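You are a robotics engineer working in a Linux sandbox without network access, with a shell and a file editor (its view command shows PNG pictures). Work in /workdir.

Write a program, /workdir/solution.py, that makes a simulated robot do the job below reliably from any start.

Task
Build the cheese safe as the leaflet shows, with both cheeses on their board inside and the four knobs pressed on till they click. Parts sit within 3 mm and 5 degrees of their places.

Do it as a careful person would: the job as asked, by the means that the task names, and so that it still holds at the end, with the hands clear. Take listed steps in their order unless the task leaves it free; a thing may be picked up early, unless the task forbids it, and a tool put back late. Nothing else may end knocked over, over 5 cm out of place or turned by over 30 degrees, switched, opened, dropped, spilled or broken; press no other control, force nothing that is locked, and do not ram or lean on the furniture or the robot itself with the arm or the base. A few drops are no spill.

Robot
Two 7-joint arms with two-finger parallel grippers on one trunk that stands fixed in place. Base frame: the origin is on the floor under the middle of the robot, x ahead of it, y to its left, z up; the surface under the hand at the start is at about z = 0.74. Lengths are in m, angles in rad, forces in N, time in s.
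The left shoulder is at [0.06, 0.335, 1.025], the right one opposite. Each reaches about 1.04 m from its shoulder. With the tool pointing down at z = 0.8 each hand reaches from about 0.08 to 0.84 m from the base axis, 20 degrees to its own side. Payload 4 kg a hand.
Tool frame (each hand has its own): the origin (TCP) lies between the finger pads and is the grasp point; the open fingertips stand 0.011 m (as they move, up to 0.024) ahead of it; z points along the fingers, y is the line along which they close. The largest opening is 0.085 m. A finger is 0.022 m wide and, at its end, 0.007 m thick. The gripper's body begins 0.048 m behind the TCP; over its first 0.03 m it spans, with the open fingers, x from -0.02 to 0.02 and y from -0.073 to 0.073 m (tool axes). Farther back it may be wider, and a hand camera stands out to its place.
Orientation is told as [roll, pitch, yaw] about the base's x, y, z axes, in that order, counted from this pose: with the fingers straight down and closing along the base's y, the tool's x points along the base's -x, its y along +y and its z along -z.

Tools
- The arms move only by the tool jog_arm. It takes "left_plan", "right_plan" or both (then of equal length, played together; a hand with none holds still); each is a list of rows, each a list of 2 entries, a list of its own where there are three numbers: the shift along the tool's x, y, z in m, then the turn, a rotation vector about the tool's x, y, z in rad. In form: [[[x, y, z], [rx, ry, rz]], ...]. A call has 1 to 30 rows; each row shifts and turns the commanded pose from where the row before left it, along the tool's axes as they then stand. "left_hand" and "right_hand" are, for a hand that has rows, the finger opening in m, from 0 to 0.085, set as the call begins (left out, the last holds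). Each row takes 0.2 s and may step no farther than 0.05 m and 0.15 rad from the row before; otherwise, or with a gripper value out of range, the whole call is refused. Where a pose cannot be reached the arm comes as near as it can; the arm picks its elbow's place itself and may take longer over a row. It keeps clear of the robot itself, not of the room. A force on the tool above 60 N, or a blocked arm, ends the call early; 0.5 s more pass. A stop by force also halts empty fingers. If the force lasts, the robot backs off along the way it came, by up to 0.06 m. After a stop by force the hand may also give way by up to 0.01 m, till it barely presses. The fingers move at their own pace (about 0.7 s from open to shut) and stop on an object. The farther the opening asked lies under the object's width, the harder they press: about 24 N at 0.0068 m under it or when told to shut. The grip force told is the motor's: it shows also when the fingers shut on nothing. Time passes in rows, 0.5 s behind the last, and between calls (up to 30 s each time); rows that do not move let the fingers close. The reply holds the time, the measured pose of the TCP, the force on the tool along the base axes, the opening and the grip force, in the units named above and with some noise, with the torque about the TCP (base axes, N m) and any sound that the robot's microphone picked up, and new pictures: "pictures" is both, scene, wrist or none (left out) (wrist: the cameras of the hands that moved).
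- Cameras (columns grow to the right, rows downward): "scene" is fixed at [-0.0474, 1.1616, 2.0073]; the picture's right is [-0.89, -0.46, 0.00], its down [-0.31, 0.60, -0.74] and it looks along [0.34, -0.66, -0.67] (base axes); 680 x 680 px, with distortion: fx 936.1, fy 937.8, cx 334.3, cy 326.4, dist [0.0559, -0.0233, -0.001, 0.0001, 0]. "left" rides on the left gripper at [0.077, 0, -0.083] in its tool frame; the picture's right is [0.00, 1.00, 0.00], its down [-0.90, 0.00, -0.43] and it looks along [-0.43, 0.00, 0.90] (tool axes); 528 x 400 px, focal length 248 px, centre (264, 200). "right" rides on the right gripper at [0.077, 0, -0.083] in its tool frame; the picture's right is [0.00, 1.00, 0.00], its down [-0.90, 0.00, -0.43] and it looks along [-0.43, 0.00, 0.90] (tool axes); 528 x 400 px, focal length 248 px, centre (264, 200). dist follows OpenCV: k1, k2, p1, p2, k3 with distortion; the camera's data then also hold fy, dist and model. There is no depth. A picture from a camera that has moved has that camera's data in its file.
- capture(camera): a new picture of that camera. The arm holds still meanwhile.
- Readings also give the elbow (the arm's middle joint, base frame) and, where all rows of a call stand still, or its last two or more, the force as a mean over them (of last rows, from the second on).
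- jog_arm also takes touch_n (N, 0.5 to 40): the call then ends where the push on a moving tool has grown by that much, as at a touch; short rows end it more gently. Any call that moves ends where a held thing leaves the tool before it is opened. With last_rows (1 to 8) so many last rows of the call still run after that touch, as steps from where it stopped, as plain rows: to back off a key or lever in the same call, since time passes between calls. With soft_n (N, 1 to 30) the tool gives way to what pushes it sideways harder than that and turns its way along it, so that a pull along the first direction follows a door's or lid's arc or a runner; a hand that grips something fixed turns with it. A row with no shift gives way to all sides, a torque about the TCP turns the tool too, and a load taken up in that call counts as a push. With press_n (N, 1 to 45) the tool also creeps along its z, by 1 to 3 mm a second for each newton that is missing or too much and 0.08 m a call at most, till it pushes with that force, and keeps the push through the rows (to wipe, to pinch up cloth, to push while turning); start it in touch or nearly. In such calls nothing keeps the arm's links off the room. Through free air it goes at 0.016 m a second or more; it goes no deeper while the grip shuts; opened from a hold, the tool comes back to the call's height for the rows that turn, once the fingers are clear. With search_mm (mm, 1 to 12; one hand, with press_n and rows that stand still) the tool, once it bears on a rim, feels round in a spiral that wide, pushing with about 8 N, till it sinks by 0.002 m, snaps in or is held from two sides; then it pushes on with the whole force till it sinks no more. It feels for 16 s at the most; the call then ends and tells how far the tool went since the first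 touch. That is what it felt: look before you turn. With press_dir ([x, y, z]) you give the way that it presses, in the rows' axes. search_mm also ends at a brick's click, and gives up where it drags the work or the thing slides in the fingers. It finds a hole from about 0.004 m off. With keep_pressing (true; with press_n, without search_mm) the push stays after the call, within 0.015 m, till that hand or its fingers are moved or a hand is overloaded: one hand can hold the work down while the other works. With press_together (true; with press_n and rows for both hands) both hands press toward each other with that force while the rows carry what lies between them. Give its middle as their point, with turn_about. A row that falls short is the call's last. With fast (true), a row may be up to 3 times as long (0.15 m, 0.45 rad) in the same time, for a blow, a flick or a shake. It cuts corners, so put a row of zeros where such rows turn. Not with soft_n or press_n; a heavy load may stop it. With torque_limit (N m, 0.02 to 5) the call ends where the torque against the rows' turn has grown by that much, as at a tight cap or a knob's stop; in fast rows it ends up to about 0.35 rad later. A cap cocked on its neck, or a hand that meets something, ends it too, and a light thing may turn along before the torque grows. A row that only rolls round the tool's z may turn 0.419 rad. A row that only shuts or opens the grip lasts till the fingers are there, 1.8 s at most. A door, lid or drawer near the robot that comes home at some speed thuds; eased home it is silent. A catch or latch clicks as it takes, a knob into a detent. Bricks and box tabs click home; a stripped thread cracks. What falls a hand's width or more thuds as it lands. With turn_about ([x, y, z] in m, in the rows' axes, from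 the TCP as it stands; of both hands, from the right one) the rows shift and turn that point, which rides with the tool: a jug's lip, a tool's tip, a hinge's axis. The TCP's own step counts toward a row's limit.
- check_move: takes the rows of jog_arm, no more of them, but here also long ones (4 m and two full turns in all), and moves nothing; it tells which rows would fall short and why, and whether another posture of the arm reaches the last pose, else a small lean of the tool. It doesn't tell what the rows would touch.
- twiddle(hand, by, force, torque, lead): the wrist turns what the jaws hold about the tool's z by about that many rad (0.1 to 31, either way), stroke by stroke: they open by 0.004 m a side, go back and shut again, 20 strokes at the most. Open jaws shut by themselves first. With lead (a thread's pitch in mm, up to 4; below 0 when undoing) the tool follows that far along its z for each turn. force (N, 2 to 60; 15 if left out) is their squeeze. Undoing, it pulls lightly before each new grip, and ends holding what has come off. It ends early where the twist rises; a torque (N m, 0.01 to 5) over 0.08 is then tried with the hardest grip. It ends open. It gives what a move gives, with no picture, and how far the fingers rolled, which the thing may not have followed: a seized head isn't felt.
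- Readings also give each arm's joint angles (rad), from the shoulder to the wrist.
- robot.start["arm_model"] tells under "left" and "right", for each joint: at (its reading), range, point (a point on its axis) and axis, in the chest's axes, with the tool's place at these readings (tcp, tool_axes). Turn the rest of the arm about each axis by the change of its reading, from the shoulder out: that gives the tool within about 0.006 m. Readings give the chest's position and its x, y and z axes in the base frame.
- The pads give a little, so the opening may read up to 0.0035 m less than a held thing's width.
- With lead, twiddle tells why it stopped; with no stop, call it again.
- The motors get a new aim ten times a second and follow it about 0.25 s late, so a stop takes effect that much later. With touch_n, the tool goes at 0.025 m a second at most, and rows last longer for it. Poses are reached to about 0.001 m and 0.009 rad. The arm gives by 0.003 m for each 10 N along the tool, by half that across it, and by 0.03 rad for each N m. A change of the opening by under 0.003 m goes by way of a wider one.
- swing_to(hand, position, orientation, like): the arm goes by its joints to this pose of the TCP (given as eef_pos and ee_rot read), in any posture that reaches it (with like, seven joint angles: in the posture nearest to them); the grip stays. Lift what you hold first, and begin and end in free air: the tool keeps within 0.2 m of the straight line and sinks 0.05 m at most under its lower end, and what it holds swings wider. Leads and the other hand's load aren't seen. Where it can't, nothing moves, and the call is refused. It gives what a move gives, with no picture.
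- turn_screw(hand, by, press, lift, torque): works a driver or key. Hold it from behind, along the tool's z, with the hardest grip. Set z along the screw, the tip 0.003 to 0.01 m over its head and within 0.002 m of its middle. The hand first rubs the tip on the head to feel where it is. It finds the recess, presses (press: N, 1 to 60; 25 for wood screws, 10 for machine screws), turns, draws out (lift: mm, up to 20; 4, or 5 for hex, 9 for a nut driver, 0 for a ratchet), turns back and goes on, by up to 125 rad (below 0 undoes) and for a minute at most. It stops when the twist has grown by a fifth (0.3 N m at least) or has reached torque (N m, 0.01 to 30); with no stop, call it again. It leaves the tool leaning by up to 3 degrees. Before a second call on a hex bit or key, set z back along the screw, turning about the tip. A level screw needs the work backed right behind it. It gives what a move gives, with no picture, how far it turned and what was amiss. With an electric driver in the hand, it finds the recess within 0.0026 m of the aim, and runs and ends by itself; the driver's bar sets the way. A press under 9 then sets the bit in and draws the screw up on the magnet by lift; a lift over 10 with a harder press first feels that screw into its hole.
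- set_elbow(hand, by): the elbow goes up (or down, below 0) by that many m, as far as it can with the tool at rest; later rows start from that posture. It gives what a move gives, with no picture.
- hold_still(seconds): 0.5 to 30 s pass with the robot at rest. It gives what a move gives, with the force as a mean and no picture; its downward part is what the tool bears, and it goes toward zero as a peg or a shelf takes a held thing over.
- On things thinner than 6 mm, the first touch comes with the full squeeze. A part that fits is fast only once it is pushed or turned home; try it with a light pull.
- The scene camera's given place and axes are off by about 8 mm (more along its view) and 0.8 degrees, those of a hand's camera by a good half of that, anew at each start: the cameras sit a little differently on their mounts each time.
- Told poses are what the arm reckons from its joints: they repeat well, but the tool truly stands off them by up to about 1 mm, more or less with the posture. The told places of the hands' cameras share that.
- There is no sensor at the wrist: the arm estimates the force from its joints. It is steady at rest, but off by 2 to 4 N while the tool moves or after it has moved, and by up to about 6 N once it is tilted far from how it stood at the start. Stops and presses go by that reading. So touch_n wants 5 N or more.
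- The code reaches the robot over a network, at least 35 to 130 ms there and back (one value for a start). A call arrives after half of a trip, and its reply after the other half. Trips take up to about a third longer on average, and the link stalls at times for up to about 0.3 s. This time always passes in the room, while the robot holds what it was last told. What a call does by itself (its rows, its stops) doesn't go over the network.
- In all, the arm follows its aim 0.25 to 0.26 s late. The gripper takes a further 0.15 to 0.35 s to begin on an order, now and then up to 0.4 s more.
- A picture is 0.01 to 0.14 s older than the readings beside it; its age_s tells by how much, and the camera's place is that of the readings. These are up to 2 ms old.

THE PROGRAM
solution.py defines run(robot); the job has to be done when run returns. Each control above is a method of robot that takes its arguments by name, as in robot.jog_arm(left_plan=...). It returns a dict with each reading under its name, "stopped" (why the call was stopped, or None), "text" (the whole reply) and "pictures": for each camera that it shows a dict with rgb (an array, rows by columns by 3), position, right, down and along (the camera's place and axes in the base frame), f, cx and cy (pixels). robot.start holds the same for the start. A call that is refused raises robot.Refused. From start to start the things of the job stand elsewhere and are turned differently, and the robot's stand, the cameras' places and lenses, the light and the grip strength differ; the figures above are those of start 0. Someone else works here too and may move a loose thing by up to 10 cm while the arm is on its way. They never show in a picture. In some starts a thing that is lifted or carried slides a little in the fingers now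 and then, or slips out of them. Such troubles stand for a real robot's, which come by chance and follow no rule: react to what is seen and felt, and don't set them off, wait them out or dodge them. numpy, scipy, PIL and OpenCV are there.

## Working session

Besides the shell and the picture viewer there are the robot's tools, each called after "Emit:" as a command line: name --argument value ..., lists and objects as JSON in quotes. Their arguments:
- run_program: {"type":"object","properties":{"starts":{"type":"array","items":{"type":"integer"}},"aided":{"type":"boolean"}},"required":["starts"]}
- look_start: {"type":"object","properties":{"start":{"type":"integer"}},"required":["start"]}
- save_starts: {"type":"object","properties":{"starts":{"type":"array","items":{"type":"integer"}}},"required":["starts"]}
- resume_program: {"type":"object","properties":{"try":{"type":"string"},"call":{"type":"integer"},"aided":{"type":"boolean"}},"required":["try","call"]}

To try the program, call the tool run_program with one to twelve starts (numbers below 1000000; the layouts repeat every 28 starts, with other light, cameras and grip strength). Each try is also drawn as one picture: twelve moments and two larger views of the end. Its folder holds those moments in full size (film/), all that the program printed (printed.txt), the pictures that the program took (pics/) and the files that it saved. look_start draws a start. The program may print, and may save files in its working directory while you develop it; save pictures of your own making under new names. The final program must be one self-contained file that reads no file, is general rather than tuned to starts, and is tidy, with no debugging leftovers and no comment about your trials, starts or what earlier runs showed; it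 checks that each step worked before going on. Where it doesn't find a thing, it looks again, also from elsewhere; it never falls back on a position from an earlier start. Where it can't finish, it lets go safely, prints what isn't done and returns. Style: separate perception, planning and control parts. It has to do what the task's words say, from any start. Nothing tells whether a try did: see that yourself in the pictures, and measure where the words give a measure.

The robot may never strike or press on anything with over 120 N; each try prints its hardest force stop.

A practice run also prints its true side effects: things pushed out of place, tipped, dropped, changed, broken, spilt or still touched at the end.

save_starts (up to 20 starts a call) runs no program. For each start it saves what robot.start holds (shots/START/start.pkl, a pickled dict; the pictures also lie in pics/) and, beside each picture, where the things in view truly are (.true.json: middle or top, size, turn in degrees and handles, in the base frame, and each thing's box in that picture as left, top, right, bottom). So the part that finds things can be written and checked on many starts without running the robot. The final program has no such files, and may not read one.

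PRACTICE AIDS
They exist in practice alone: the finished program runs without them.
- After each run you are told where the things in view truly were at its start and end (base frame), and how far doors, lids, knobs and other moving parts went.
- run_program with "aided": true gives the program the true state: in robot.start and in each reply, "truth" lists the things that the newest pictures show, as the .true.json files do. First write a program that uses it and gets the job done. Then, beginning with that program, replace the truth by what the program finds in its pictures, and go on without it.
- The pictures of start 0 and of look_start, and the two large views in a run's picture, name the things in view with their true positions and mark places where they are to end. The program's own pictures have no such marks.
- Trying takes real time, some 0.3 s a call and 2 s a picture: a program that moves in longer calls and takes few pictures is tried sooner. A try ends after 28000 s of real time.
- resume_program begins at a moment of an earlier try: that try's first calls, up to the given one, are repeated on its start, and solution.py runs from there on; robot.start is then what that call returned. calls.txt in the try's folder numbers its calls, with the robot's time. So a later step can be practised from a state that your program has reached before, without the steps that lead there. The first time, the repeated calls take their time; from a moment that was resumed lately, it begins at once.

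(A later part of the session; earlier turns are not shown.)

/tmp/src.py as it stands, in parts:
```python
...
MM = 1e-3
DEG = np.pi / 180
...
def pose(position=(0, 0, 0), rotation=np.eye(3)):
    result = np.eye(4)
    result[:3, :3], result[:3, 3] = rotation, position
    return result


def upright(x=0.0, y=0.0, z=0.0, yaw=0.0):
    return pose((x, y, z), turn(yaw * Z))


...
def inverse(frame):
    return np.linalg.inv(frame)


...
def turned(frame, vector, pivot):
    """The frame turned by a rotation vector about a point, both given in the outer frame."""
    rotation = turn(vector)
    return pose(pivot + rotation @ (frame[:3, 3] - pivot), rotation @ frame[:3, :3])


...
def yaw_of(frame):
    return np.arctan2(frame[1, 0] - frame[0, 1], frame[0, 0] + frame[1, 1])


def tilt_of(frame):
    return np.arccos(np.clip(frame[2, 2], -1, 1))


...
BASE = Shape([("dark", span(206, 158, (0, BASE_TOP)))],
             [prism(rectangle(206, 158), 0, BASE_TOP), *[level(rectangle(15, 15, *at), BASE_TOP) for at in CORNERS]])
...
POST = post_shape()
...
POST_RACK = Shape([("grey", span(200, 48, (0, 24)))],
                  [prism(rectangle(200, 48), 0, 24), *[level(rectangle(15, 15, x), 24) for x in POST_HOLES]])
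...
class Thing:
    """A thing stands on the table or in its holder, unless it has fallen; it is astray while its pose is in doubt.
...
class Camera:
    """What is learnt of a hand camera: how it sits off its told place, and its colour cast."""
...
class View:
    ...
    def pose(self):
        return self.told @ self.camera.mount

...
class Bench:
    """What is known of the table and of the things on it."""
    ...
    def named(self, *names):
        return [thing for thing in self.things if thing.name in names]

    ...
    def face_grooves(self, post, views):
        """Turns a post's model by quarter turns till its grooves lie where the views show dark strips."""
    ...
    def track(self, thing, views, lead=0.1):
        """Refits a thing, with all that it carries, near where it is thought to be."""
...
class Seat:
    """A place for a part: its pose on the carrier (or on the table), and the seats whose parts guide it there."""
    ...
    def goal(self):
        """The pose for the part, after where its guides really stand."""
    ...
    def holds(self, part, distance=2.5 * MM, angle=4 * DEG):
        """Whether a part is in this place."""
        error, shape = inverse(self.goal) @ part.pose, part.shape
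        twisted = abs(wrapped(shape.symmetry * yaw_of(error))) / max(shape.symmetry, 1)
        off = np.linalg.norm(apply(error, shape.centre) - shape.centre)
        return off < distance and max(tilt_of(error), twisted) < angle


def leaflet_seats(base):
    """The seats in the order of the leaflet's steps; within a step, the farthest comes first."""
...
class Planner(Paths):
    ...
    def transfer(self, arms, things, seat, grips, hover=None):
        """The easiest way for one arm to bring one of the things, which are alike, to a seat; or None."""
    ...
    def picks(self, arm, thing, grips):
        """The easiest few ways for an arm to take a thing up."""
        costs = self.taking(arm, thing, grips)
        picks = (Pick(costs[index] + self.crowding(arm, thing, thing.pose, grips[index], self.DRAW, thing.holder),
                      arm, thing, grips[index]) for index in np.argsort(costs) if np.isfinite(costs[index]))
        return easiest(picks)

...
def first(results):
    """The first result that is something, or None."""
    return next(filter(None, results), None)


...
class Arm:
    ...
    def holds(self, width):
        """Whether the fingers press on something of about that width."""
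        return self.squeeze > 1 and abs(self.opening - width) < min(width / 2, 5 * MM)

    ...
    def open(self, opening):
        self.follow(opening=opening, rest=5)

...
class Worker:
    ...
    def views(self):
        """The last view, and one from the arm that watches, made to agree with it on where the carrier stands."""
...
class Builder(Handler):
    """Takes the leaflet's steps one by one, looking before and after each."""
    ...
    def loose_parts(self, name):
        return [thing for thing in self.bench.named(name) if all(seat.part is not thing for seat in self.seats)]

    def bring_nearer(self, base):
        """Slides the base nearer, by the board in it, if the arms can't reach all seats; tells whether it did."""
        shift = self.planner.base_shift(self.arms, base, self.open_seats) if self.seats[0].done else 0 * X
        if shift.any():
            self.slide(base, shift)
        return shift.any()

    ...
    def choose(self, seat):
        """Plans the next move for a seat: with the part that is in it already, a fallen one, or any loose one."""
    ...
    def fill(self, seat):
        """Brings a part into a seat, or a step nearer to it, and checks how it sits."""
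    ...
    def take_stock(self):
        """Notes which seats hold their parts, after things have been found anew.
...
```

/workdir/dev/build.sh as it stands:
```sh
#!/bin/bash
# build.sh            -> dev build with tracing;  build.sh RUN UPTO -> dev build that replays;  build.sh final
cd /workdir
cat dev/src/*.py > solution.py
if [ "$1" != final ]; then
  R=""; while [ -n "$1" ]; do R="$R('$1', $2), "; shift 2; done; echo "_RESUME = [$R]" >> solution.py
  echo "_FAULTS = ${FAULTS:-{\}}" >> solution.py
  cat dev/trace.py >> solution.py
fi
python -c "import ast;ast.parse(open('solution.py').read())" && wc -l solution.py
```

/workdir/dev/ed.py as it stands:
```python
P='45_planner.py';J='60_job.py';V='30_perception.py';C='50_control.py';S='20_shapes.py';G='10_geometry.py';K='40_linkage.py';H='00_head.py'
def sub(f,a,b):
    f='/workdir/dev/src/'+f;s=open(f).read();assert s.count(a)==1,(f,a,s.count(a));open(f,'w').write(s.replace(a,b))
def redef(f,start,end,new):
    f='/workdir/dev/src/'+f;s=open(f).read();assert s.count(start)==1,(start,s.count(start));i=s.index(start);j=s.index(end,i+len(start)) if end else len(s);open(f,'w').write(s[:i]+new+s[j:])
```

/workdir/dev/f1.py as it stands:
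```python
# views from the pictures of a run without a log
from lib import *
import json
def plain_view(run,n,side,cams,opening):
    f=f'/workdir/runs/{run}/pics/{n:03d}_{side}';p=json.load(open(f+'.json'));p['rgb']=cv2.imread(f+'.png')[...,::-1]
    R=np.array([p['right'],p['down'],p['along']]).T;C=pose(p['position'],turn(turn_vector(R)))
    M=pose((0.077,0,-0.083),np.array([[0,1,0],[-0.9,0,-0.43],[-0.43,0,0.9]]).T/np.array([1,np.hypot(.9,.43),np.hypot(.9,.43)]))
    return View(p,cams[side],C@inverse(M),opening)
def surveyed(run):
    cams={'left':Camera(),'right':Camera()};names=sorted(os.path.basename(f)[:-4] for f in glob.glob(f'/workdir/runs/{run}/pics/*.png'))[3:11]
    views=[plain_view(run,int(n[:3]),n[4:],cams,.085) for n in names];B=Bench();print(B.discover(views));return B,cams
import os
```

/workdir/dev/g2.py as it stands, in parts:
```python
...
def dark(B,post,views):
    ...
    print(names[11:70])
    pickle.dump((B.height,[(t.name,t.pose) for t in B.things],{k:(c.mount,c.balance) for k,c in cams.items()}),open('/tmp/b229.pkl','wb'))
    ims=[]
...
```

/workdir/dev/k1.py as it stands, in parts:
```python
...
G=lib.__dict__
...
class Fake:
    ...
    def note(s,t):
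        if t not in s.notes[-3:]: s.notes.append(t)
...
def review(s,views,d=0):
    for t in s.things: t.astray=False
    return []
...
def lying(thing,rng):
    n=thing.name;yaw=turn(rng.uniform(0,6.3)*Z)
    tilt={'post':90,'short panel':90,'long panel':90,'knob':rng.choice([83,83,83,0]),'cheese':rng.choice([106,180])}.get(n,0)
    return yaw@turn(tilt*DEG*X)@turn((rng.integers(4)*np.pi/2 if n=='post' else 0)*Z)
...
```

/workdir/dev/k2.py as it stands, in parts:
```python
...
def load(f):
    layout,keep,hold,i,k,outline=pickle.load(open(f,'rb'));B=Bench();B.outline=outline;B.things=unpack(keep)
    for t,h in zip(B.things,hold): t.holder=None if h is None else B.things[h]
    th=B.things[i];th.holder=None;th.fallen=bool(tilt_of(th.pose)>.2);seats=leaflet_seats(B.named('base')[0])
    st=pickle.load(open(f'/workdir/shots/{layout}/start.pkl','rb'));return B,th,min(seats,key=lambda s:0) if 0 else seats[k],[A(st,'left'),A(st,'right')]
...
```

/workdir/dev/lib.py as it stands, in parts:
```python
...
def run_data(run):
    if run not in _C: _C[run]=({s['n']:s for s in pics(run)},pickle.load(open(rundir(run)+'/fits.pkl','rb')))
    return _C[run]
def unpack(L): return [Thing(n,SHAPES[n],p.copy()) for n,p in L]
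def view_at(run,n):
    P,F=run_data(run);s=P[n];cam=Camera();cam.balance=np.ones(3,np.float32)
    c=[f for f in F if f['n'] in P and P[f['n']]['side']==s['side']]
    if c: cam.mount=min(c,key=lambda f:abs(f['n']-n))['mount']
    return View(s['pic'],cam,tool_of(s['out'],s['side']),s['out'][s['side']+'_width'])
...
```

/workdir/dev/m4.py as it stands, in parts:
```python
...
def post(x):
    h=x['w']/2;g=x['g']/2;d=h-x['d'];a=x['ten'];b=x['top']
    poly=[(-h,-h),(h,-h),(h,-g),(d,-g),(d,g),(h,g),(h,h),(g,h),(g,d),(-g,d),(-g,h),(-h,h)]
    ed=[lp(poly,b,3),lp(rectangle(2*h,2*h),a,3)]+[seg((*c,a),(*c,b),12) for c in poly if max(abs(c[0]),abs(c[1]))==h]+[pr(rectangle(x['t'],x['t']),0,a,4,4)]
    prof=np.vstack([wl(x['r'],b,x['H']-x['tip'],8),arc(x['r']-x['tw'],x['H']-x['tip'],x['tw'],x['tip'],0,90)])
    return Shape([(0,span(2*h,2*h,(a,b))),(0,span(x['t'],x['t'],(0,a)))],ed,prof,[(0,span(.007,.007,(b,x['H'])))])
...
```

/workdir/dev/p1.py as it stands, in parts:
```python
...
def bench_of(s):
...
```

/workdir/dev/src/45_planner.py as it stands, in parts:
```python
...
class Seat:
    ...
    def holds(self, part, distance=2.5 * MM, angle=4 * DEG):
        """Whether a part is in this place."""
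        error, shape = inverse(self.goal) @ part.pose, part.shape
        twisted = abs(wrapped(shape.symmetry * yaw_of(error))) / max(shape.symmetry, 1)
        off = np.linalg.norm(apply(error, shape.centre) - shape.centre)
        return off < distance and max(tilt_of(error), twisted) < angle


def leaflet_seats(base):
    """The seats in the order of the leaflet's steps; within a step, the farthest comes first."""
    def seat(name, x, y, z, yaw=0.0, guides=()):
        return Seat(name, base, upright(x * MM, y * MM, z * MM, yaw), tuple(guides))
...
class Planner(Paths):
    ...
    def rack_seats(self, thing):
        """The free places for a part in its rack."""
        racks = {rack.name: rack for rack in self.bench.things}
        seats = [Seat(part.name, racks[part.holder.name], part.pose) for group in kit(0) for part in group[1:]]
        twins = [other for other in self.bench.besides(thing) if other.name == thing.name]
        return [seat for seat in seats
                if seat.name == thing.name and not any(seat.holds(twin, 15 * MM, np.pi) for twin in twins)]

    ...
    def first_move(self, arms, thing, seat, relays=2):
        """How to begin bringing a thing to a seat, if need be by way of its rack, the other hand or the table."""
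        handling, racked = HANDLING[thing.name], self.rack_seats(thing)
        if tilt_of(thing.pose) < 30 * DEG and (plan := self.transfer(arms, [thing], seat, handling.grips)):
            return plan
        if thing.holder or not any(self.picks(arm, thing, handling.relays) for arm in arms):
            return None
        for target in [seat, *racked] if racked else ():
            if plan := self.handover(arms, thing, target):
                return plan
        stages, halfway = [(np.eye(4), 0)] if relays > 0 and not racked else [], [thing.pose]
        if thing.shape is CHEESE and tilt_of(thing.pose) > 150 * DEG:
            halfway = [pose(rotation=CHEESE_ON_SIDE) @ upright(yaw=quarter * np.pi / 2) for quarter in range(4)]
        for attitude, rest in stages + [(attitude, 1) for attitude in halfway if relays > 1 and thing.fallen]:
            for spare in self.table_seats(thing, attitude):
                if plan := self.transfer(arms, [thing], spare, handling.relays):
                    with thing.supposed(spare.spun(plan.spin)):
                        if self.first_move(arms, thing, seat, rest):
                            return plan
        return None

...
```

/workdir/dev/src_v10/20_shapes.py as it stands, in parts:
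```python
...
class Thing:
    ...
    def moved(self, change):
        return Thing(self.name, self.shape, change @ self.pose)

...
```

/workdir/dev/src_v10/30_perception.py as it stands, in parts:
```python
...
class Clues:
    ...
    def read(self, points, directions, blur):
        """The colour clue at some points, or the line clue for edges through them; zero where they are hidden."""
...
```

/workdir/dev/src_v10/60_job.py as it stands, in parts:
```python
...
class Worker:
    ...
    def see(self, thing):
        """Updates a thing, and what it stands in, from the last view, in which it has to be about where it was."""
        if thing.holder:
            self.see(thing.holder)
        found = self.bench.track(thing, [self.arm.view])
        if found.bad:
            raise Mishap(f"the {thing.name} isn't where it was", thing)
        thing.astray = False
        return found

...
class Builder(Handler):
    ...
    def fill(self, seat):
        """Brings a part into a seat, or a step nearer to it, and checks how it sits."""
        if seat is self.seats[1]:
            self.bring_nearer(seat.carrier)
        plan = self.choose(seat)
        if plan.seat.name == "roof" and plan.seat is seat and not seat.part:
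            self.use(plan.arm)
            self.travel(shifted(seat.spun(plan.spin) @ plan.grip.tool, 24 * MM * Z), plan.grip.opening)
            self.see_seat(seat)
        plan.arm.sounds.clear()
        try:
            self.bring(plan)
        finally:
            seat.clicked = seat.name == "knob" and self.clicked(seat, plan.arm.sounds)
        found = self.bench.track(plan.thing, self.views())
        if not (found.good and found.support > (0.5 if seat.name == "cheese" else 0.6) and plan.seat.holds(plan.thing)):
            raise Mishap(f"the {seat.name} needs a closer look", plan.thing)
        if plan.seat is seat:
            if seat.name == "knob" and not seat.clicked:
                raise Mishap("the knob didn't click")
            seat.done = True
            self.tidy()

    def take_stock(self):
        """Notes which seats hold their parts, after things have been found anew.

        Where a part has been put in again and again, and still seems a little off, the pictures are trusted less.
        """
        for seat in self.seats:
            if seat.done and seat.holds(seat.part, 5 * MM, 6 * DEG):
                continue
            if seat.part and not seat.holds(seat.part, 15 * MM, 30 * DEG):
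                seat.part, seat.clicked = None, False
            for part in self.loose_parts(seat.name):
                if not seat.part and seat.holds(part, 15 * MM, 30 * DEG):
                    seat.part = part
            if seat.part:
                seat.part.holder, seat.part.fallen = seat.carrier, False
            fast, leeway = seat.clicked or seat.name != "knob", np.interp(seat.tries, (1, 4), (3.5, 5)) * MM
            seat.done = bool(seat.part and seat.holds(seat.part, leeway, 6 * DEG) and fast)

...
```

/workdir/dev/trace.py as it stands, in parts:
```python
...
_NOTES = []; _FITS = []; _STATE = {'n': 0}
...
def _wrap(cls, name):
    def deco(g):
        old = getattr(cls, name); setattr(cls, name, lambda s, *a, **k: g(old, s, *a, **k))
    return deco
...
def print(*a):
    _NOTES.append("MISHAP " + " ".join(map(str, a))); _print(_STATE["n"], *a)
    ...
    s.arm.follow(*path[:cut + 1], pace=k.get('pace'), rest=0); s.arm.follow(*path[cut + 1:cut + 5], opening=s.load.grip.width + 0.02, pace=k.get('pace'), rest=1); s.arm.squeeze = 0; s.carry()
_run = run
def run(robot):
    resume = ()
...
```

View /workdir/dev/a.png

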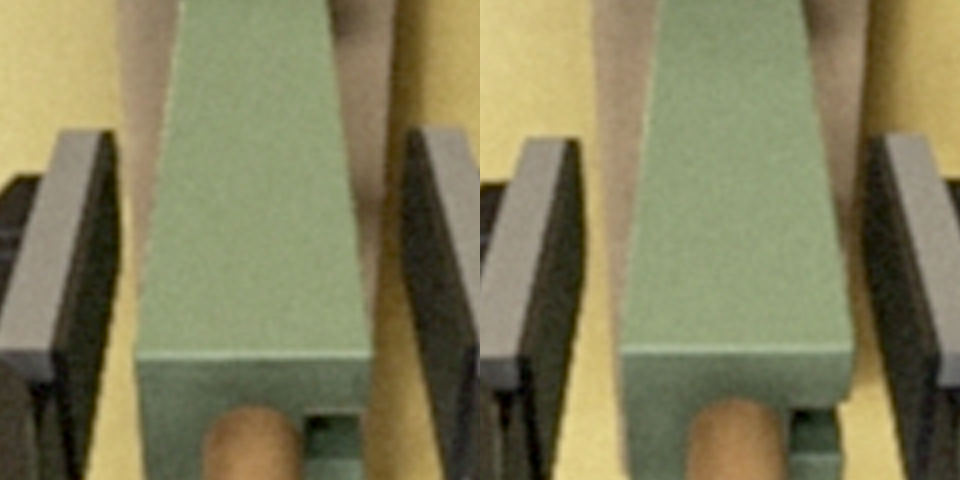

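```bash
cd /workdir/dev; head -14 ../runs/037_start229/printed.txt; cat > g3.py <<'E'
from g2 import *
h,T,M=pickle.load(open('/tmp/b229.pkl','rb'));B=Bench();B.height=h;B.things=[Thing(n,SHAPES[n],p) for n,p in T]
cams={k:Camera() for k in M}
for k in M: cams[k].mount,cams[k].balance=M[k]
ims=[]
for n in (85,94,96,100,105,111,115,117,122,125,130,133):
    v=plain_view(run,n,'right',cams,.036)
    im=cv2.resize((255*(v.rgb/255)**.7).astype(np.uint8),(396,300),interpolation=cv2.INTER_AREA);cv2.putText(im,str(n),(5,20),0,.6,(255,0,0),2);ims.append(im)
cv2.imwrite('a.png',np.vstack([np.hstack(ims[i:i+4]) for i in (0,4,8)])[...,::-1])
E
OMP_NUM_THREADS=1 python g3.py
```

```text
the post fell out of the fingers; looking again
the post fell out of the fingers; looking again
the short panel caught on a post; trying again
the short panel caught on a post; trying again
the short panel caught on a post; trying again
the short panel can't be put in; looking again
the short panel caught on a post; trying again
the short panel caught on a post; trying again
the short panel caught on a post; trying again
the short panel can't be put in; looking again
the short panel caught on a post; trying again
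the short panel caught on a post; trying again
the short panel caught on a post; trying again
the short panel can't be put in; looking again
```

View /workdir/dev/a.png

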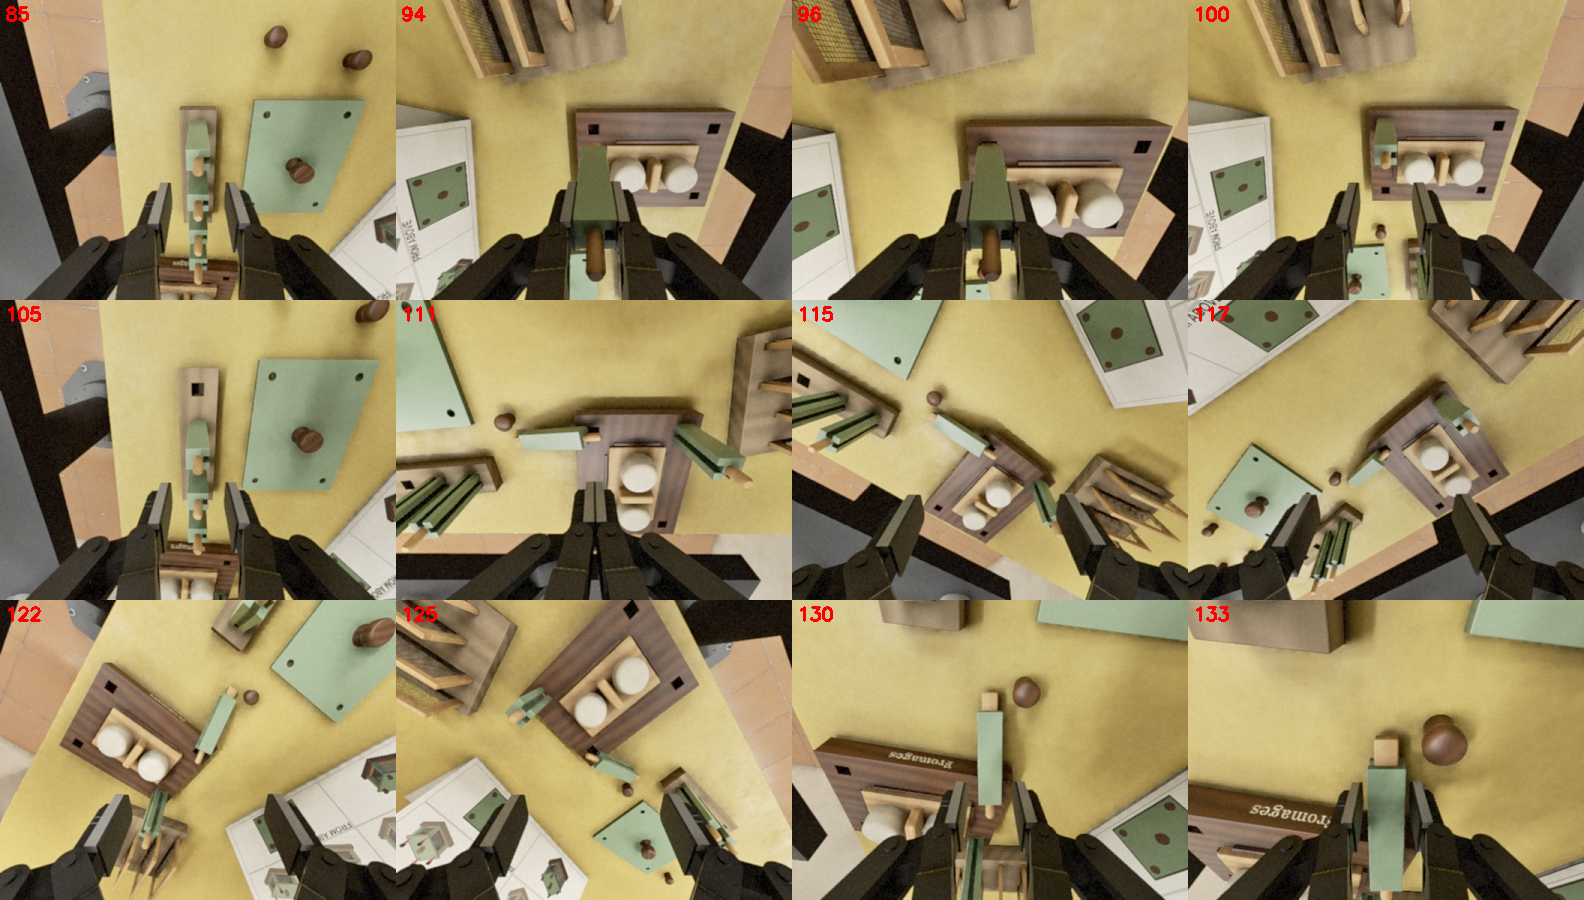

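```bash
cd /workdir/dev; ls ../runs/037_start229/pics | grep png | sort -n | awk -F_ '$1>133 && $1<275' | sed 's/.png//' | tr '\n' ' '; cat > g4.py <<'E'
import cv2,sys,numpy as np,glob
run=sys.argv[1];ims=[]
for n in sys.argv[2:]:
    f=glob.glob(f'/workdir/runs/{run}/pics/{int(n):03d}_*.png')[0]
    im=cv2.resize((255*(cv2.imread(f)/255)**.7).astype(np.uint8),(396,300),interpolation=cv2.INTER_AREA);cv2.putText(im,f.split('/')[-1][:-4],(5,20),0,.6,(0,0,255),2);ims.append(im)
ims+=[ims[0]*0]*(-len(ims)%4)
cv2.imwrite('a.png',np.vstack([np.hstack(ims[i:i+4]) for i in range(0,len(ims),4)]))
E
python g4.py 037_start229 141 145 150 153 158 162 164 169 174 176 181 184 185 192 194 197
```

```text
141_right 145_right 150_left 153_left 158_right 162_right 164_right 169_right 174_left 176_left 181_left 184_right 185_right 192_right 193_right 194_right 197_right 202_left 204_left 207_left 208_left 209_left 214_left 219_right 221_right 224_right 225_right 226_right 232_right 236_right 238_right 241_right 244_left 245_right 246_left 247_right 248_left 249_right 250_left 252_right 253_left 254_right 255_left 256_right 257_left 258_right 259_left 261_right 262_left 263_right 264_left 265_right 266_left 269_right 270_left 273_right 
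```

View /workdir/dev/a.png

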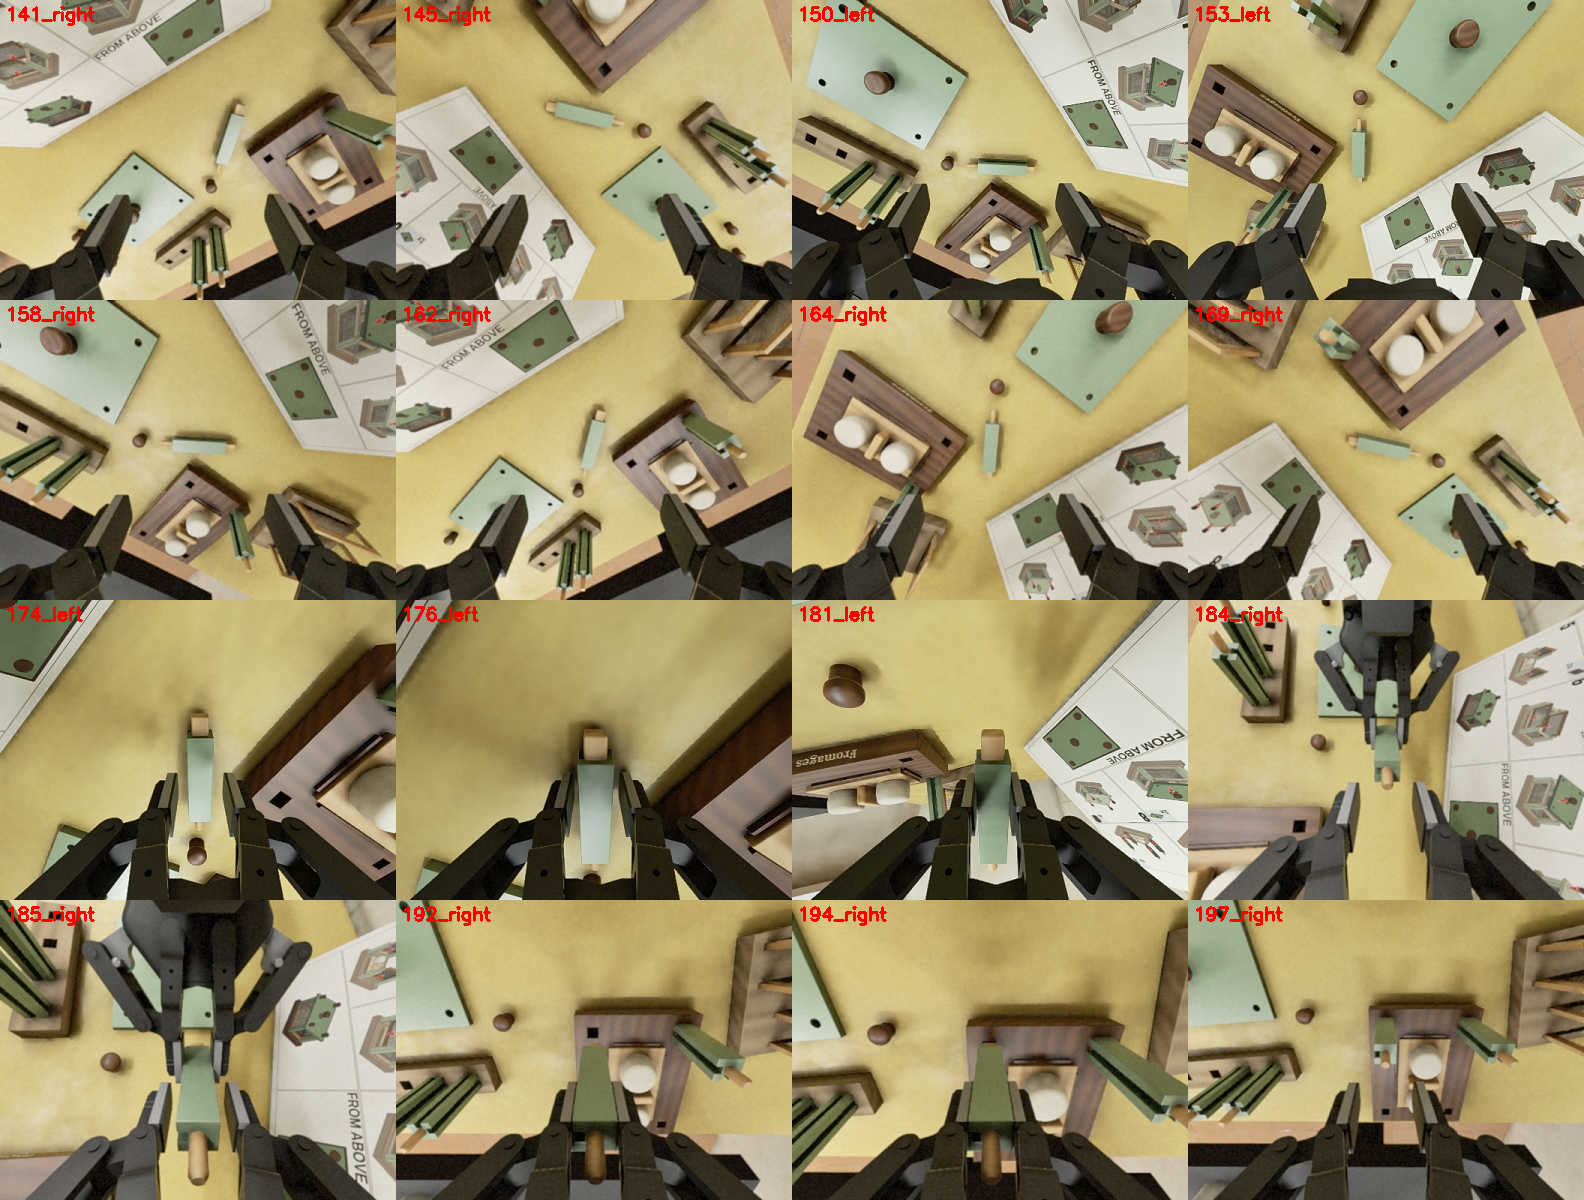

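```bash
cd /workdir/dev; sed -n 112,126p src/20_shapes.py; grep -n "def shows" -A16 src/30_perception.py; cat > g5.py <<'E'
from g2 import *
import re,lib
out=[]
for d in sorted(sum([glob.glob(f'/workdir/runs/{r}_start*') for r in sys.argv[1:]],[])):
    run=d.split('/')[-1];L=open(d+'/notes.txt').read().split('\n');P,F=run_data(run);row=[]
    for i,l in enumerate(L):
        if l.startswith('INSERT post'):
            n=next(int(m.split()[0]) for m in L[i+1:] if 'wrist' in m)
            fs=[f for f in F if f['n']==n and f['things'][0][0]=='post']
            if not fs: continue
            f=fs[0];B=Bench();post=unpack(f['things'])[0].moved(f['change']);B.things=[post]+unpack(f['others'])
            dk=dark(B,post,[view_at(run,n)]);s=dk+np.roll(dk,-1);out.append((s[0]-s[1:].max(),run,n,dk.round()))
    lib._C.clear()
out.sort(key=lambda x:x[0]);print(len(out),np.percentile([o[0] for o in out],[0,5,25,50,75]).round())
for o in out[:14]: print(round(o[0]),*o[1:])
E
OMP_NUM_THREADS=1 python g5.py 032 034 036
```

```text
def post_shape():
    """A square post with a tenon below, a dowel on top and grooves in its +x and +y faces."""
    half, slot, floor = 10.9, 3.7, 5.0
    section = [(-half, -half), (half, -half), (half, -slot), (floor, -slot), (floor, slot), (half, slot),
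               (half, half), (slot, half), (slot, floor), (-slot, floor), (-slot, half), (-half, half)]
    uprights = [line((*corner, 16), (*corner, 106)) for corner in section if half in np.abs(corner)]
    shoulders = [line((*corner, 16), (*corner * inward, 16))
                 for corner in rectangle(2 * half, 2 * half) for inward in ((0.6, 1), (1, 0.6))]
    return Shape([("green", span(2 * half, 2 * half, (16, 106))), (None, span(13, 13, (0, 16)))],
                 [level(section, 106), prism(rectangle(13, 13), 0, 16), *uprights, *shoulders],
                 (None, wall(4.4, 106, 124), arc(2.4, 124, 2, 3, 0, 90)), symmetry=1)


def panel_shape(length):
    """A wooden frame round a gauze."""
94:    def shows(self, points, things=()):
95-        """Which points lie in the picture with neither the hand nor one of the things before them."""
96-        seen = self.framed(self.project(points))
97-        for frame, boxes, grow in [(self.tool, self.hand, MM)] + [(t.pose, t.shape.boxes, -0.2 * MM) for t in things]:
98-            into = inverse(frame)
99-            seen[seen] = ~blocked(boxes, apply(into, points[seen]), apply(into, self.eye), grow)
100-        return seen
101-
102-    def pixels(self, step=1):
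103-        """A grid over the picture."""
104-        return np.stack(np.meshgrid(*[np.arange(step // 2, side, step) for side in self.size]), -1)
105-
106-    def depths(self, things):
107-        """For each pixel, how far along the view the nearest of the things is."""
108-        pixels = self.pixels(2)
109-        rays, nearest = self.rays(pixels).reshape(-1, 3), 9.0
110-        for thing in things:
128 [-2. -1. 13. 24. 27.]
-2 034_start202 99 [ 0. 17.  2. -8.]
-2 036_start204 163 [ 0. 26.  2. -8.]
-2 032_start178 72 [ 0. 19.  2. -8.]
-2 032_start174 74 [  0.  19.   2. -11.]
-2 032_start172 134 [ 0. 19.  2. -8.]
-2 032_start173 88 [ 0. 19.  2. -8.]
-1 034_start193 101 [  0.  19.   1. -11.]
-1 032_start179 75 [ 0. 23.  1. -8.]
-1 034_start194 113 [ 0. 19.  1. -8.]
-1 036_start219 159 [  0.  20.   1. -11.]
0 034_start200 93 [ 0. 18.  0. -8.]
0 032_start177 103 [ 20.   0.  20. -28.]
2 032_start174 86 [  0.  19. -29.  16.]
4 036_start217 151 [ 0. 19. -4. -8.]
```

```bash
cd /workdir/dev; cat > e1.py <<'E'
from ed import *
sub(J,'''        """Brings a part into a seat, or a step nearer to it, and checks how it sits."""
''','''        """Brings a part into a seat, or a step nearer to it, and checks how it sits.

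        A post that has been lying is looked at from all sides, as its grooves may have been hidden.
        """
''')
sub(J,'''        plan.arm.sounds.clear()
        try:''','''        plan.arm.sounds.clear()
        unsure = plan.thing.shape is POST and plan.thing.fallen
        try:''')
sub(J,'''        found = self.bench.track(plan.thing, self.views())
        if not (found.good and found.support > (0.5 if seat.name == "cheese" else 0.6) and plan.seat.holds(plan.thing)):
''','''        found = self.bench.track(plan.thing, self.views())
        if plan.thing.shape is POST:
            self.bench.face_grooves(plan.thing, [self.arm.view])
        seen = found.good and found.support > (0.5 if seat.name == "cheese" else 0.6)
        if unsure or not (seen and plan.seat.holds(plan.thing)):
''')
sub(J,'''            if seat.part and not seat.holds(seat.part, 15 * MM, 30 * DEG):''','''            if seat.part and not seat.taken_by(seat.part):''')
sub(J,'''                if not seat.part and seat.holds(part, 15 * MM, 30 * DEG):''','''                if not seat.part and seat.taken_by(part):''')
sub(P,'''        return off < distance and max(tilt_of(error), twisted) < angle
''','''        return off < distance and max(tilt_of(error), twisted) < angle

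    def taken_by(self, part):
        """Whether a part stands about here, however it is turned."""
        return self.holds(part, 15 * MM, np.pi) and tilt_of(part.pose) < 30 * DEG
''')
sub(P,'''        if thing.holder or not any(self.picks(arm, thing, handling.relays) for arm in arms):
            return None
''','''        if thing.holder:
            return first(self.transfer(arms, [thing], spare, handling.grips)
                         for spare in racked if spare.carrier is not thing.holder)
        if not any(self.picks(arm, thing, handling.relays) for arm in arms):
            return None
''')
E
python e1.py; cat > k3.py <<'E'
# offline: posts seated with a twist must get turned right
from k1 import *
def twist(layout):
    rng=np.random.default_rng(layout);R=Fake(layout);J=R.job=Builder(R);B=bench_of(layout);J.bench=J.planner.bench=B
    J.seats=leaflet_seats(B.named('base')[0]);G['print']=lambda *a:R.note(' '.join(map(str,a)));out=[]
    for seat in J.seats[:7]:
        if seat is J.seats[1]: J.bring_nearer(seat.carrier)
        plan=J.choose(seat);th=plan.thing;th.pose,th.holder,seat.part,seat.done=seat.goal,seat.carrier,th,True
        if seat.name!='post': continue
        for q in (1,2,3):
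            R.notes=[];th.pose=seat.goal@upright(yaw=q*np.pi/2);th.holder=seat.carrier;seat.part=None;seat.done=False;J.take_stock();assert seat.part is th and not seat.done;steps=[]
            others=[t for t in J.loose_parts('post')];J.loose_parts=lambda name,f=Builder.loose_parts:[t for t in f(J,name) if t not in others]
            for _ in range(4):
                try: J.fill(seat);steps.append('+')
                except Mishap as m: steps.append(str(m));J.load=None;review(B,[]);J.take_stock()
                if seat.done or 'can be' in steps[-1]: break
            del J.loose_parts
            out.append(str(len(steps)) if seat.done and not R.notes and set(steps)=={'+'} else f"{'ok' if seat.done else 'FAIL'}{steps}{R.notes}")
            th.pose,th.holder,seat.part,seat.done=seat.goal,seat.carrier,th,True
    print(layout,' '.join(out),flush=True)
for s in map(int,sys.argv[1:]): twist(s)
E
(OMP_NUM_THREADS=1 timeout 560 python k3.py 0 1 2 3 4 5 6 7 8 9 10 11 12 13 > /tmp/k3a.txt 2>&1 &  OMP_NUM_THREADS=1 timeout 560 python k3.py 14 15 16 17 18 19 20 21 22 23 24 25 26 27 > /tmp/k3b.txt 2>&1; wait); cat /tmp/k3a.txt /tmp/k3b.txt | cut -c1-260 | head -40
```

```text
Traceback (most recent call last):
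  File "/workdir/dev/k3.py", line 21, in <module>
    for s in map(int,sys.argv[1:]): twist(s)
                                    ~~~~~^^^
  File "/workdir/dev/k3.py", line 11, in twist
    R.notes=[];th.pose=seat.goal@upright(yaw=q*np.pi/2);th.holder=seat.carrier;seat.part=None;seat.done=False;J.take_stock();assert seat.part is th and not seat.done;steps=[]
                                                                                                                                    ^^^^^^^^^^^^^^^^^^^^^^^^^^^^^^^^^
AssertionError
Traceback (most recent call last):
  File "/workdir/dev/k3.py", line 21, in <module>
    for s in map(int,sys.argv[1:]): twist(s)
                                    ~~~~~^^^
  File "/workdir/dev/k3.py", line 11, in twist
    R.notes=[];th.pose=seat.goal@upright(yaw=q*np.pi/2);th.holder=seat.carrier;seat.part=None;seat.done=False;J.take_stock();assert seat.part is th and not seat.done;steps=[]
                                                                                                                                    ^^^^^^^^^^^^^^^^^^^^^^^^^^^^^^^^^
AssertionError
```

```bash
cd /workdir/dev; cat > e1.py <<'E'
from ed import *
sub(P,'''return self.holds(part, 15 * MM, np.pi) and''','''return self.holds(part, 15 * MM, np.inf) and''')
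sub(P,'''        return [seat for seat in seats
                if seat.name == thing.name and not any(seat.holds(twin, 15 * MM, np.pi) for twin in twins)]''','''        return [seat for seat in seats if seat.name == thing.name and not any(map(seat.taken_by, twins))]''')
E
python e1.py; (OMP_NUM_THREADS=1 timeout 560 python k3.py 0 1 2 3 4 5 6 7 8 9 10 11 12 13 > /tmp/k3a.txt 2>&1 &  OMP_NUM_THREADS=1 timeout 560 python k3.py 14 15 16 17 18 19 20 21 22 23 24 25 26 27 > /tmp/k3b.txt 2>&1; wait); cat /tmp/k3a.txt /tmp/k3b.txt | cut -c1-260 | head -40
```

```text
0 1 1 1 1 1 1 1 1 1 1 1 1
1 1 1 1 1 1 1 1 1 1 1 1 1
2 1 1 1 1 1 1 1 1 1 1 1 1
3 1 1 1 1 1 1 1 1 1 1 1 1
4 1 1 1 1 1 1 1 1 1 1 1 1
5 1 1 1 1 1 1 1 1 1 1 1 1
6 1 1 1 1 1 1 1 1 1 1 1 1
7 1 1 1 1 1 1 1 1 1 1 1 1
8 1 ok['the post needs a closer look', '+'][] 1 1 1 1 1 1 1 1 1 1
9 1 1 1 1 1 1 1 1 1 1 1 1
10 1 1 1 1 1 1 1 1 1 1 1 1
11 1 1 1 1 1 1 1 1 1 1 1 1
12 1 1 1 1 1 1 1 1 1 1 1 1
13 1 1 1 1 1 1 1 1 1 1 1 1
14 1 1 1 1 1 1 1 1 1 1 1 1
15 1 1 1 1 1 1 1 1 1 1 1 1
16 1 1 1 1 1 1 1 1 1 1 1 1
17 1 1 1 1 1 1 1 1 1 1 1 1
18 1 1 1 1 ok['the post needs a closer look', '+'][] 1 1 1 1 1 1 1
19 1 1 1 1 1 1 1 1 1 1 1 1
20 1 1 1 1 1 1 1 1 1 1 1 1
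21 1 1 1 1 1 1 1 1 1 1 1 1
22 1 1 1 1 1 1 1 1 1 1 1 1
23 1 1 1 1 1 1 1 1 1 1 1 1
24 1 1 1 1 1 1 1 1 1 1 1 1
25 1 1 1 1 1 1 1 1 1 1 1 1
26 1 1 1 1 1 1 1 1 1 1 1 1
27 1 1 1 1 1 1 1 1 1 1 1 1
```

```bash
cd /workdir/dev; python - <<'E'
s=open('trace.py').read()
s=s.replace("_run = run\n",'''@_wrap(Bench, 'face_grooves')
def _(old, s, post, views):
    was = post.pose; old(s, post, views)
    if _FAULTS.get('twist') and post is s.named('post')[0] and post.holder and post.holder.shape is POST_RACK and not _STATE.get('twisted'):
        _STATE.setdefault('q', 1 + int(post.pose[0, 3] * 1e4) % 3); post.pose = post.pose @ upright(yaw=_STATE['q'] * np.pi / 2)
    elif post is s.named('post')[0] and post.holder and post.holder.shape is BASE: _STATE['twisted'] = True
    if not np.allclose(was, post.pose): _NOTES.append(f"VIA grooves {yaw_of(inverse(was) @ post.pose) / DEG:.0f} v{len(views)}")
_run = run
''')
open('trace.py','w').write(s)
E
python lint.py; awk 'length>120 {print FILENAME": "FNR}' src/*.py; FAULTS='{"twist":1,"post 2":"drop","post 5":"drop"}' ./build.sh
```

```text
unused ['_']
undefined set()
2769 solution.py
```

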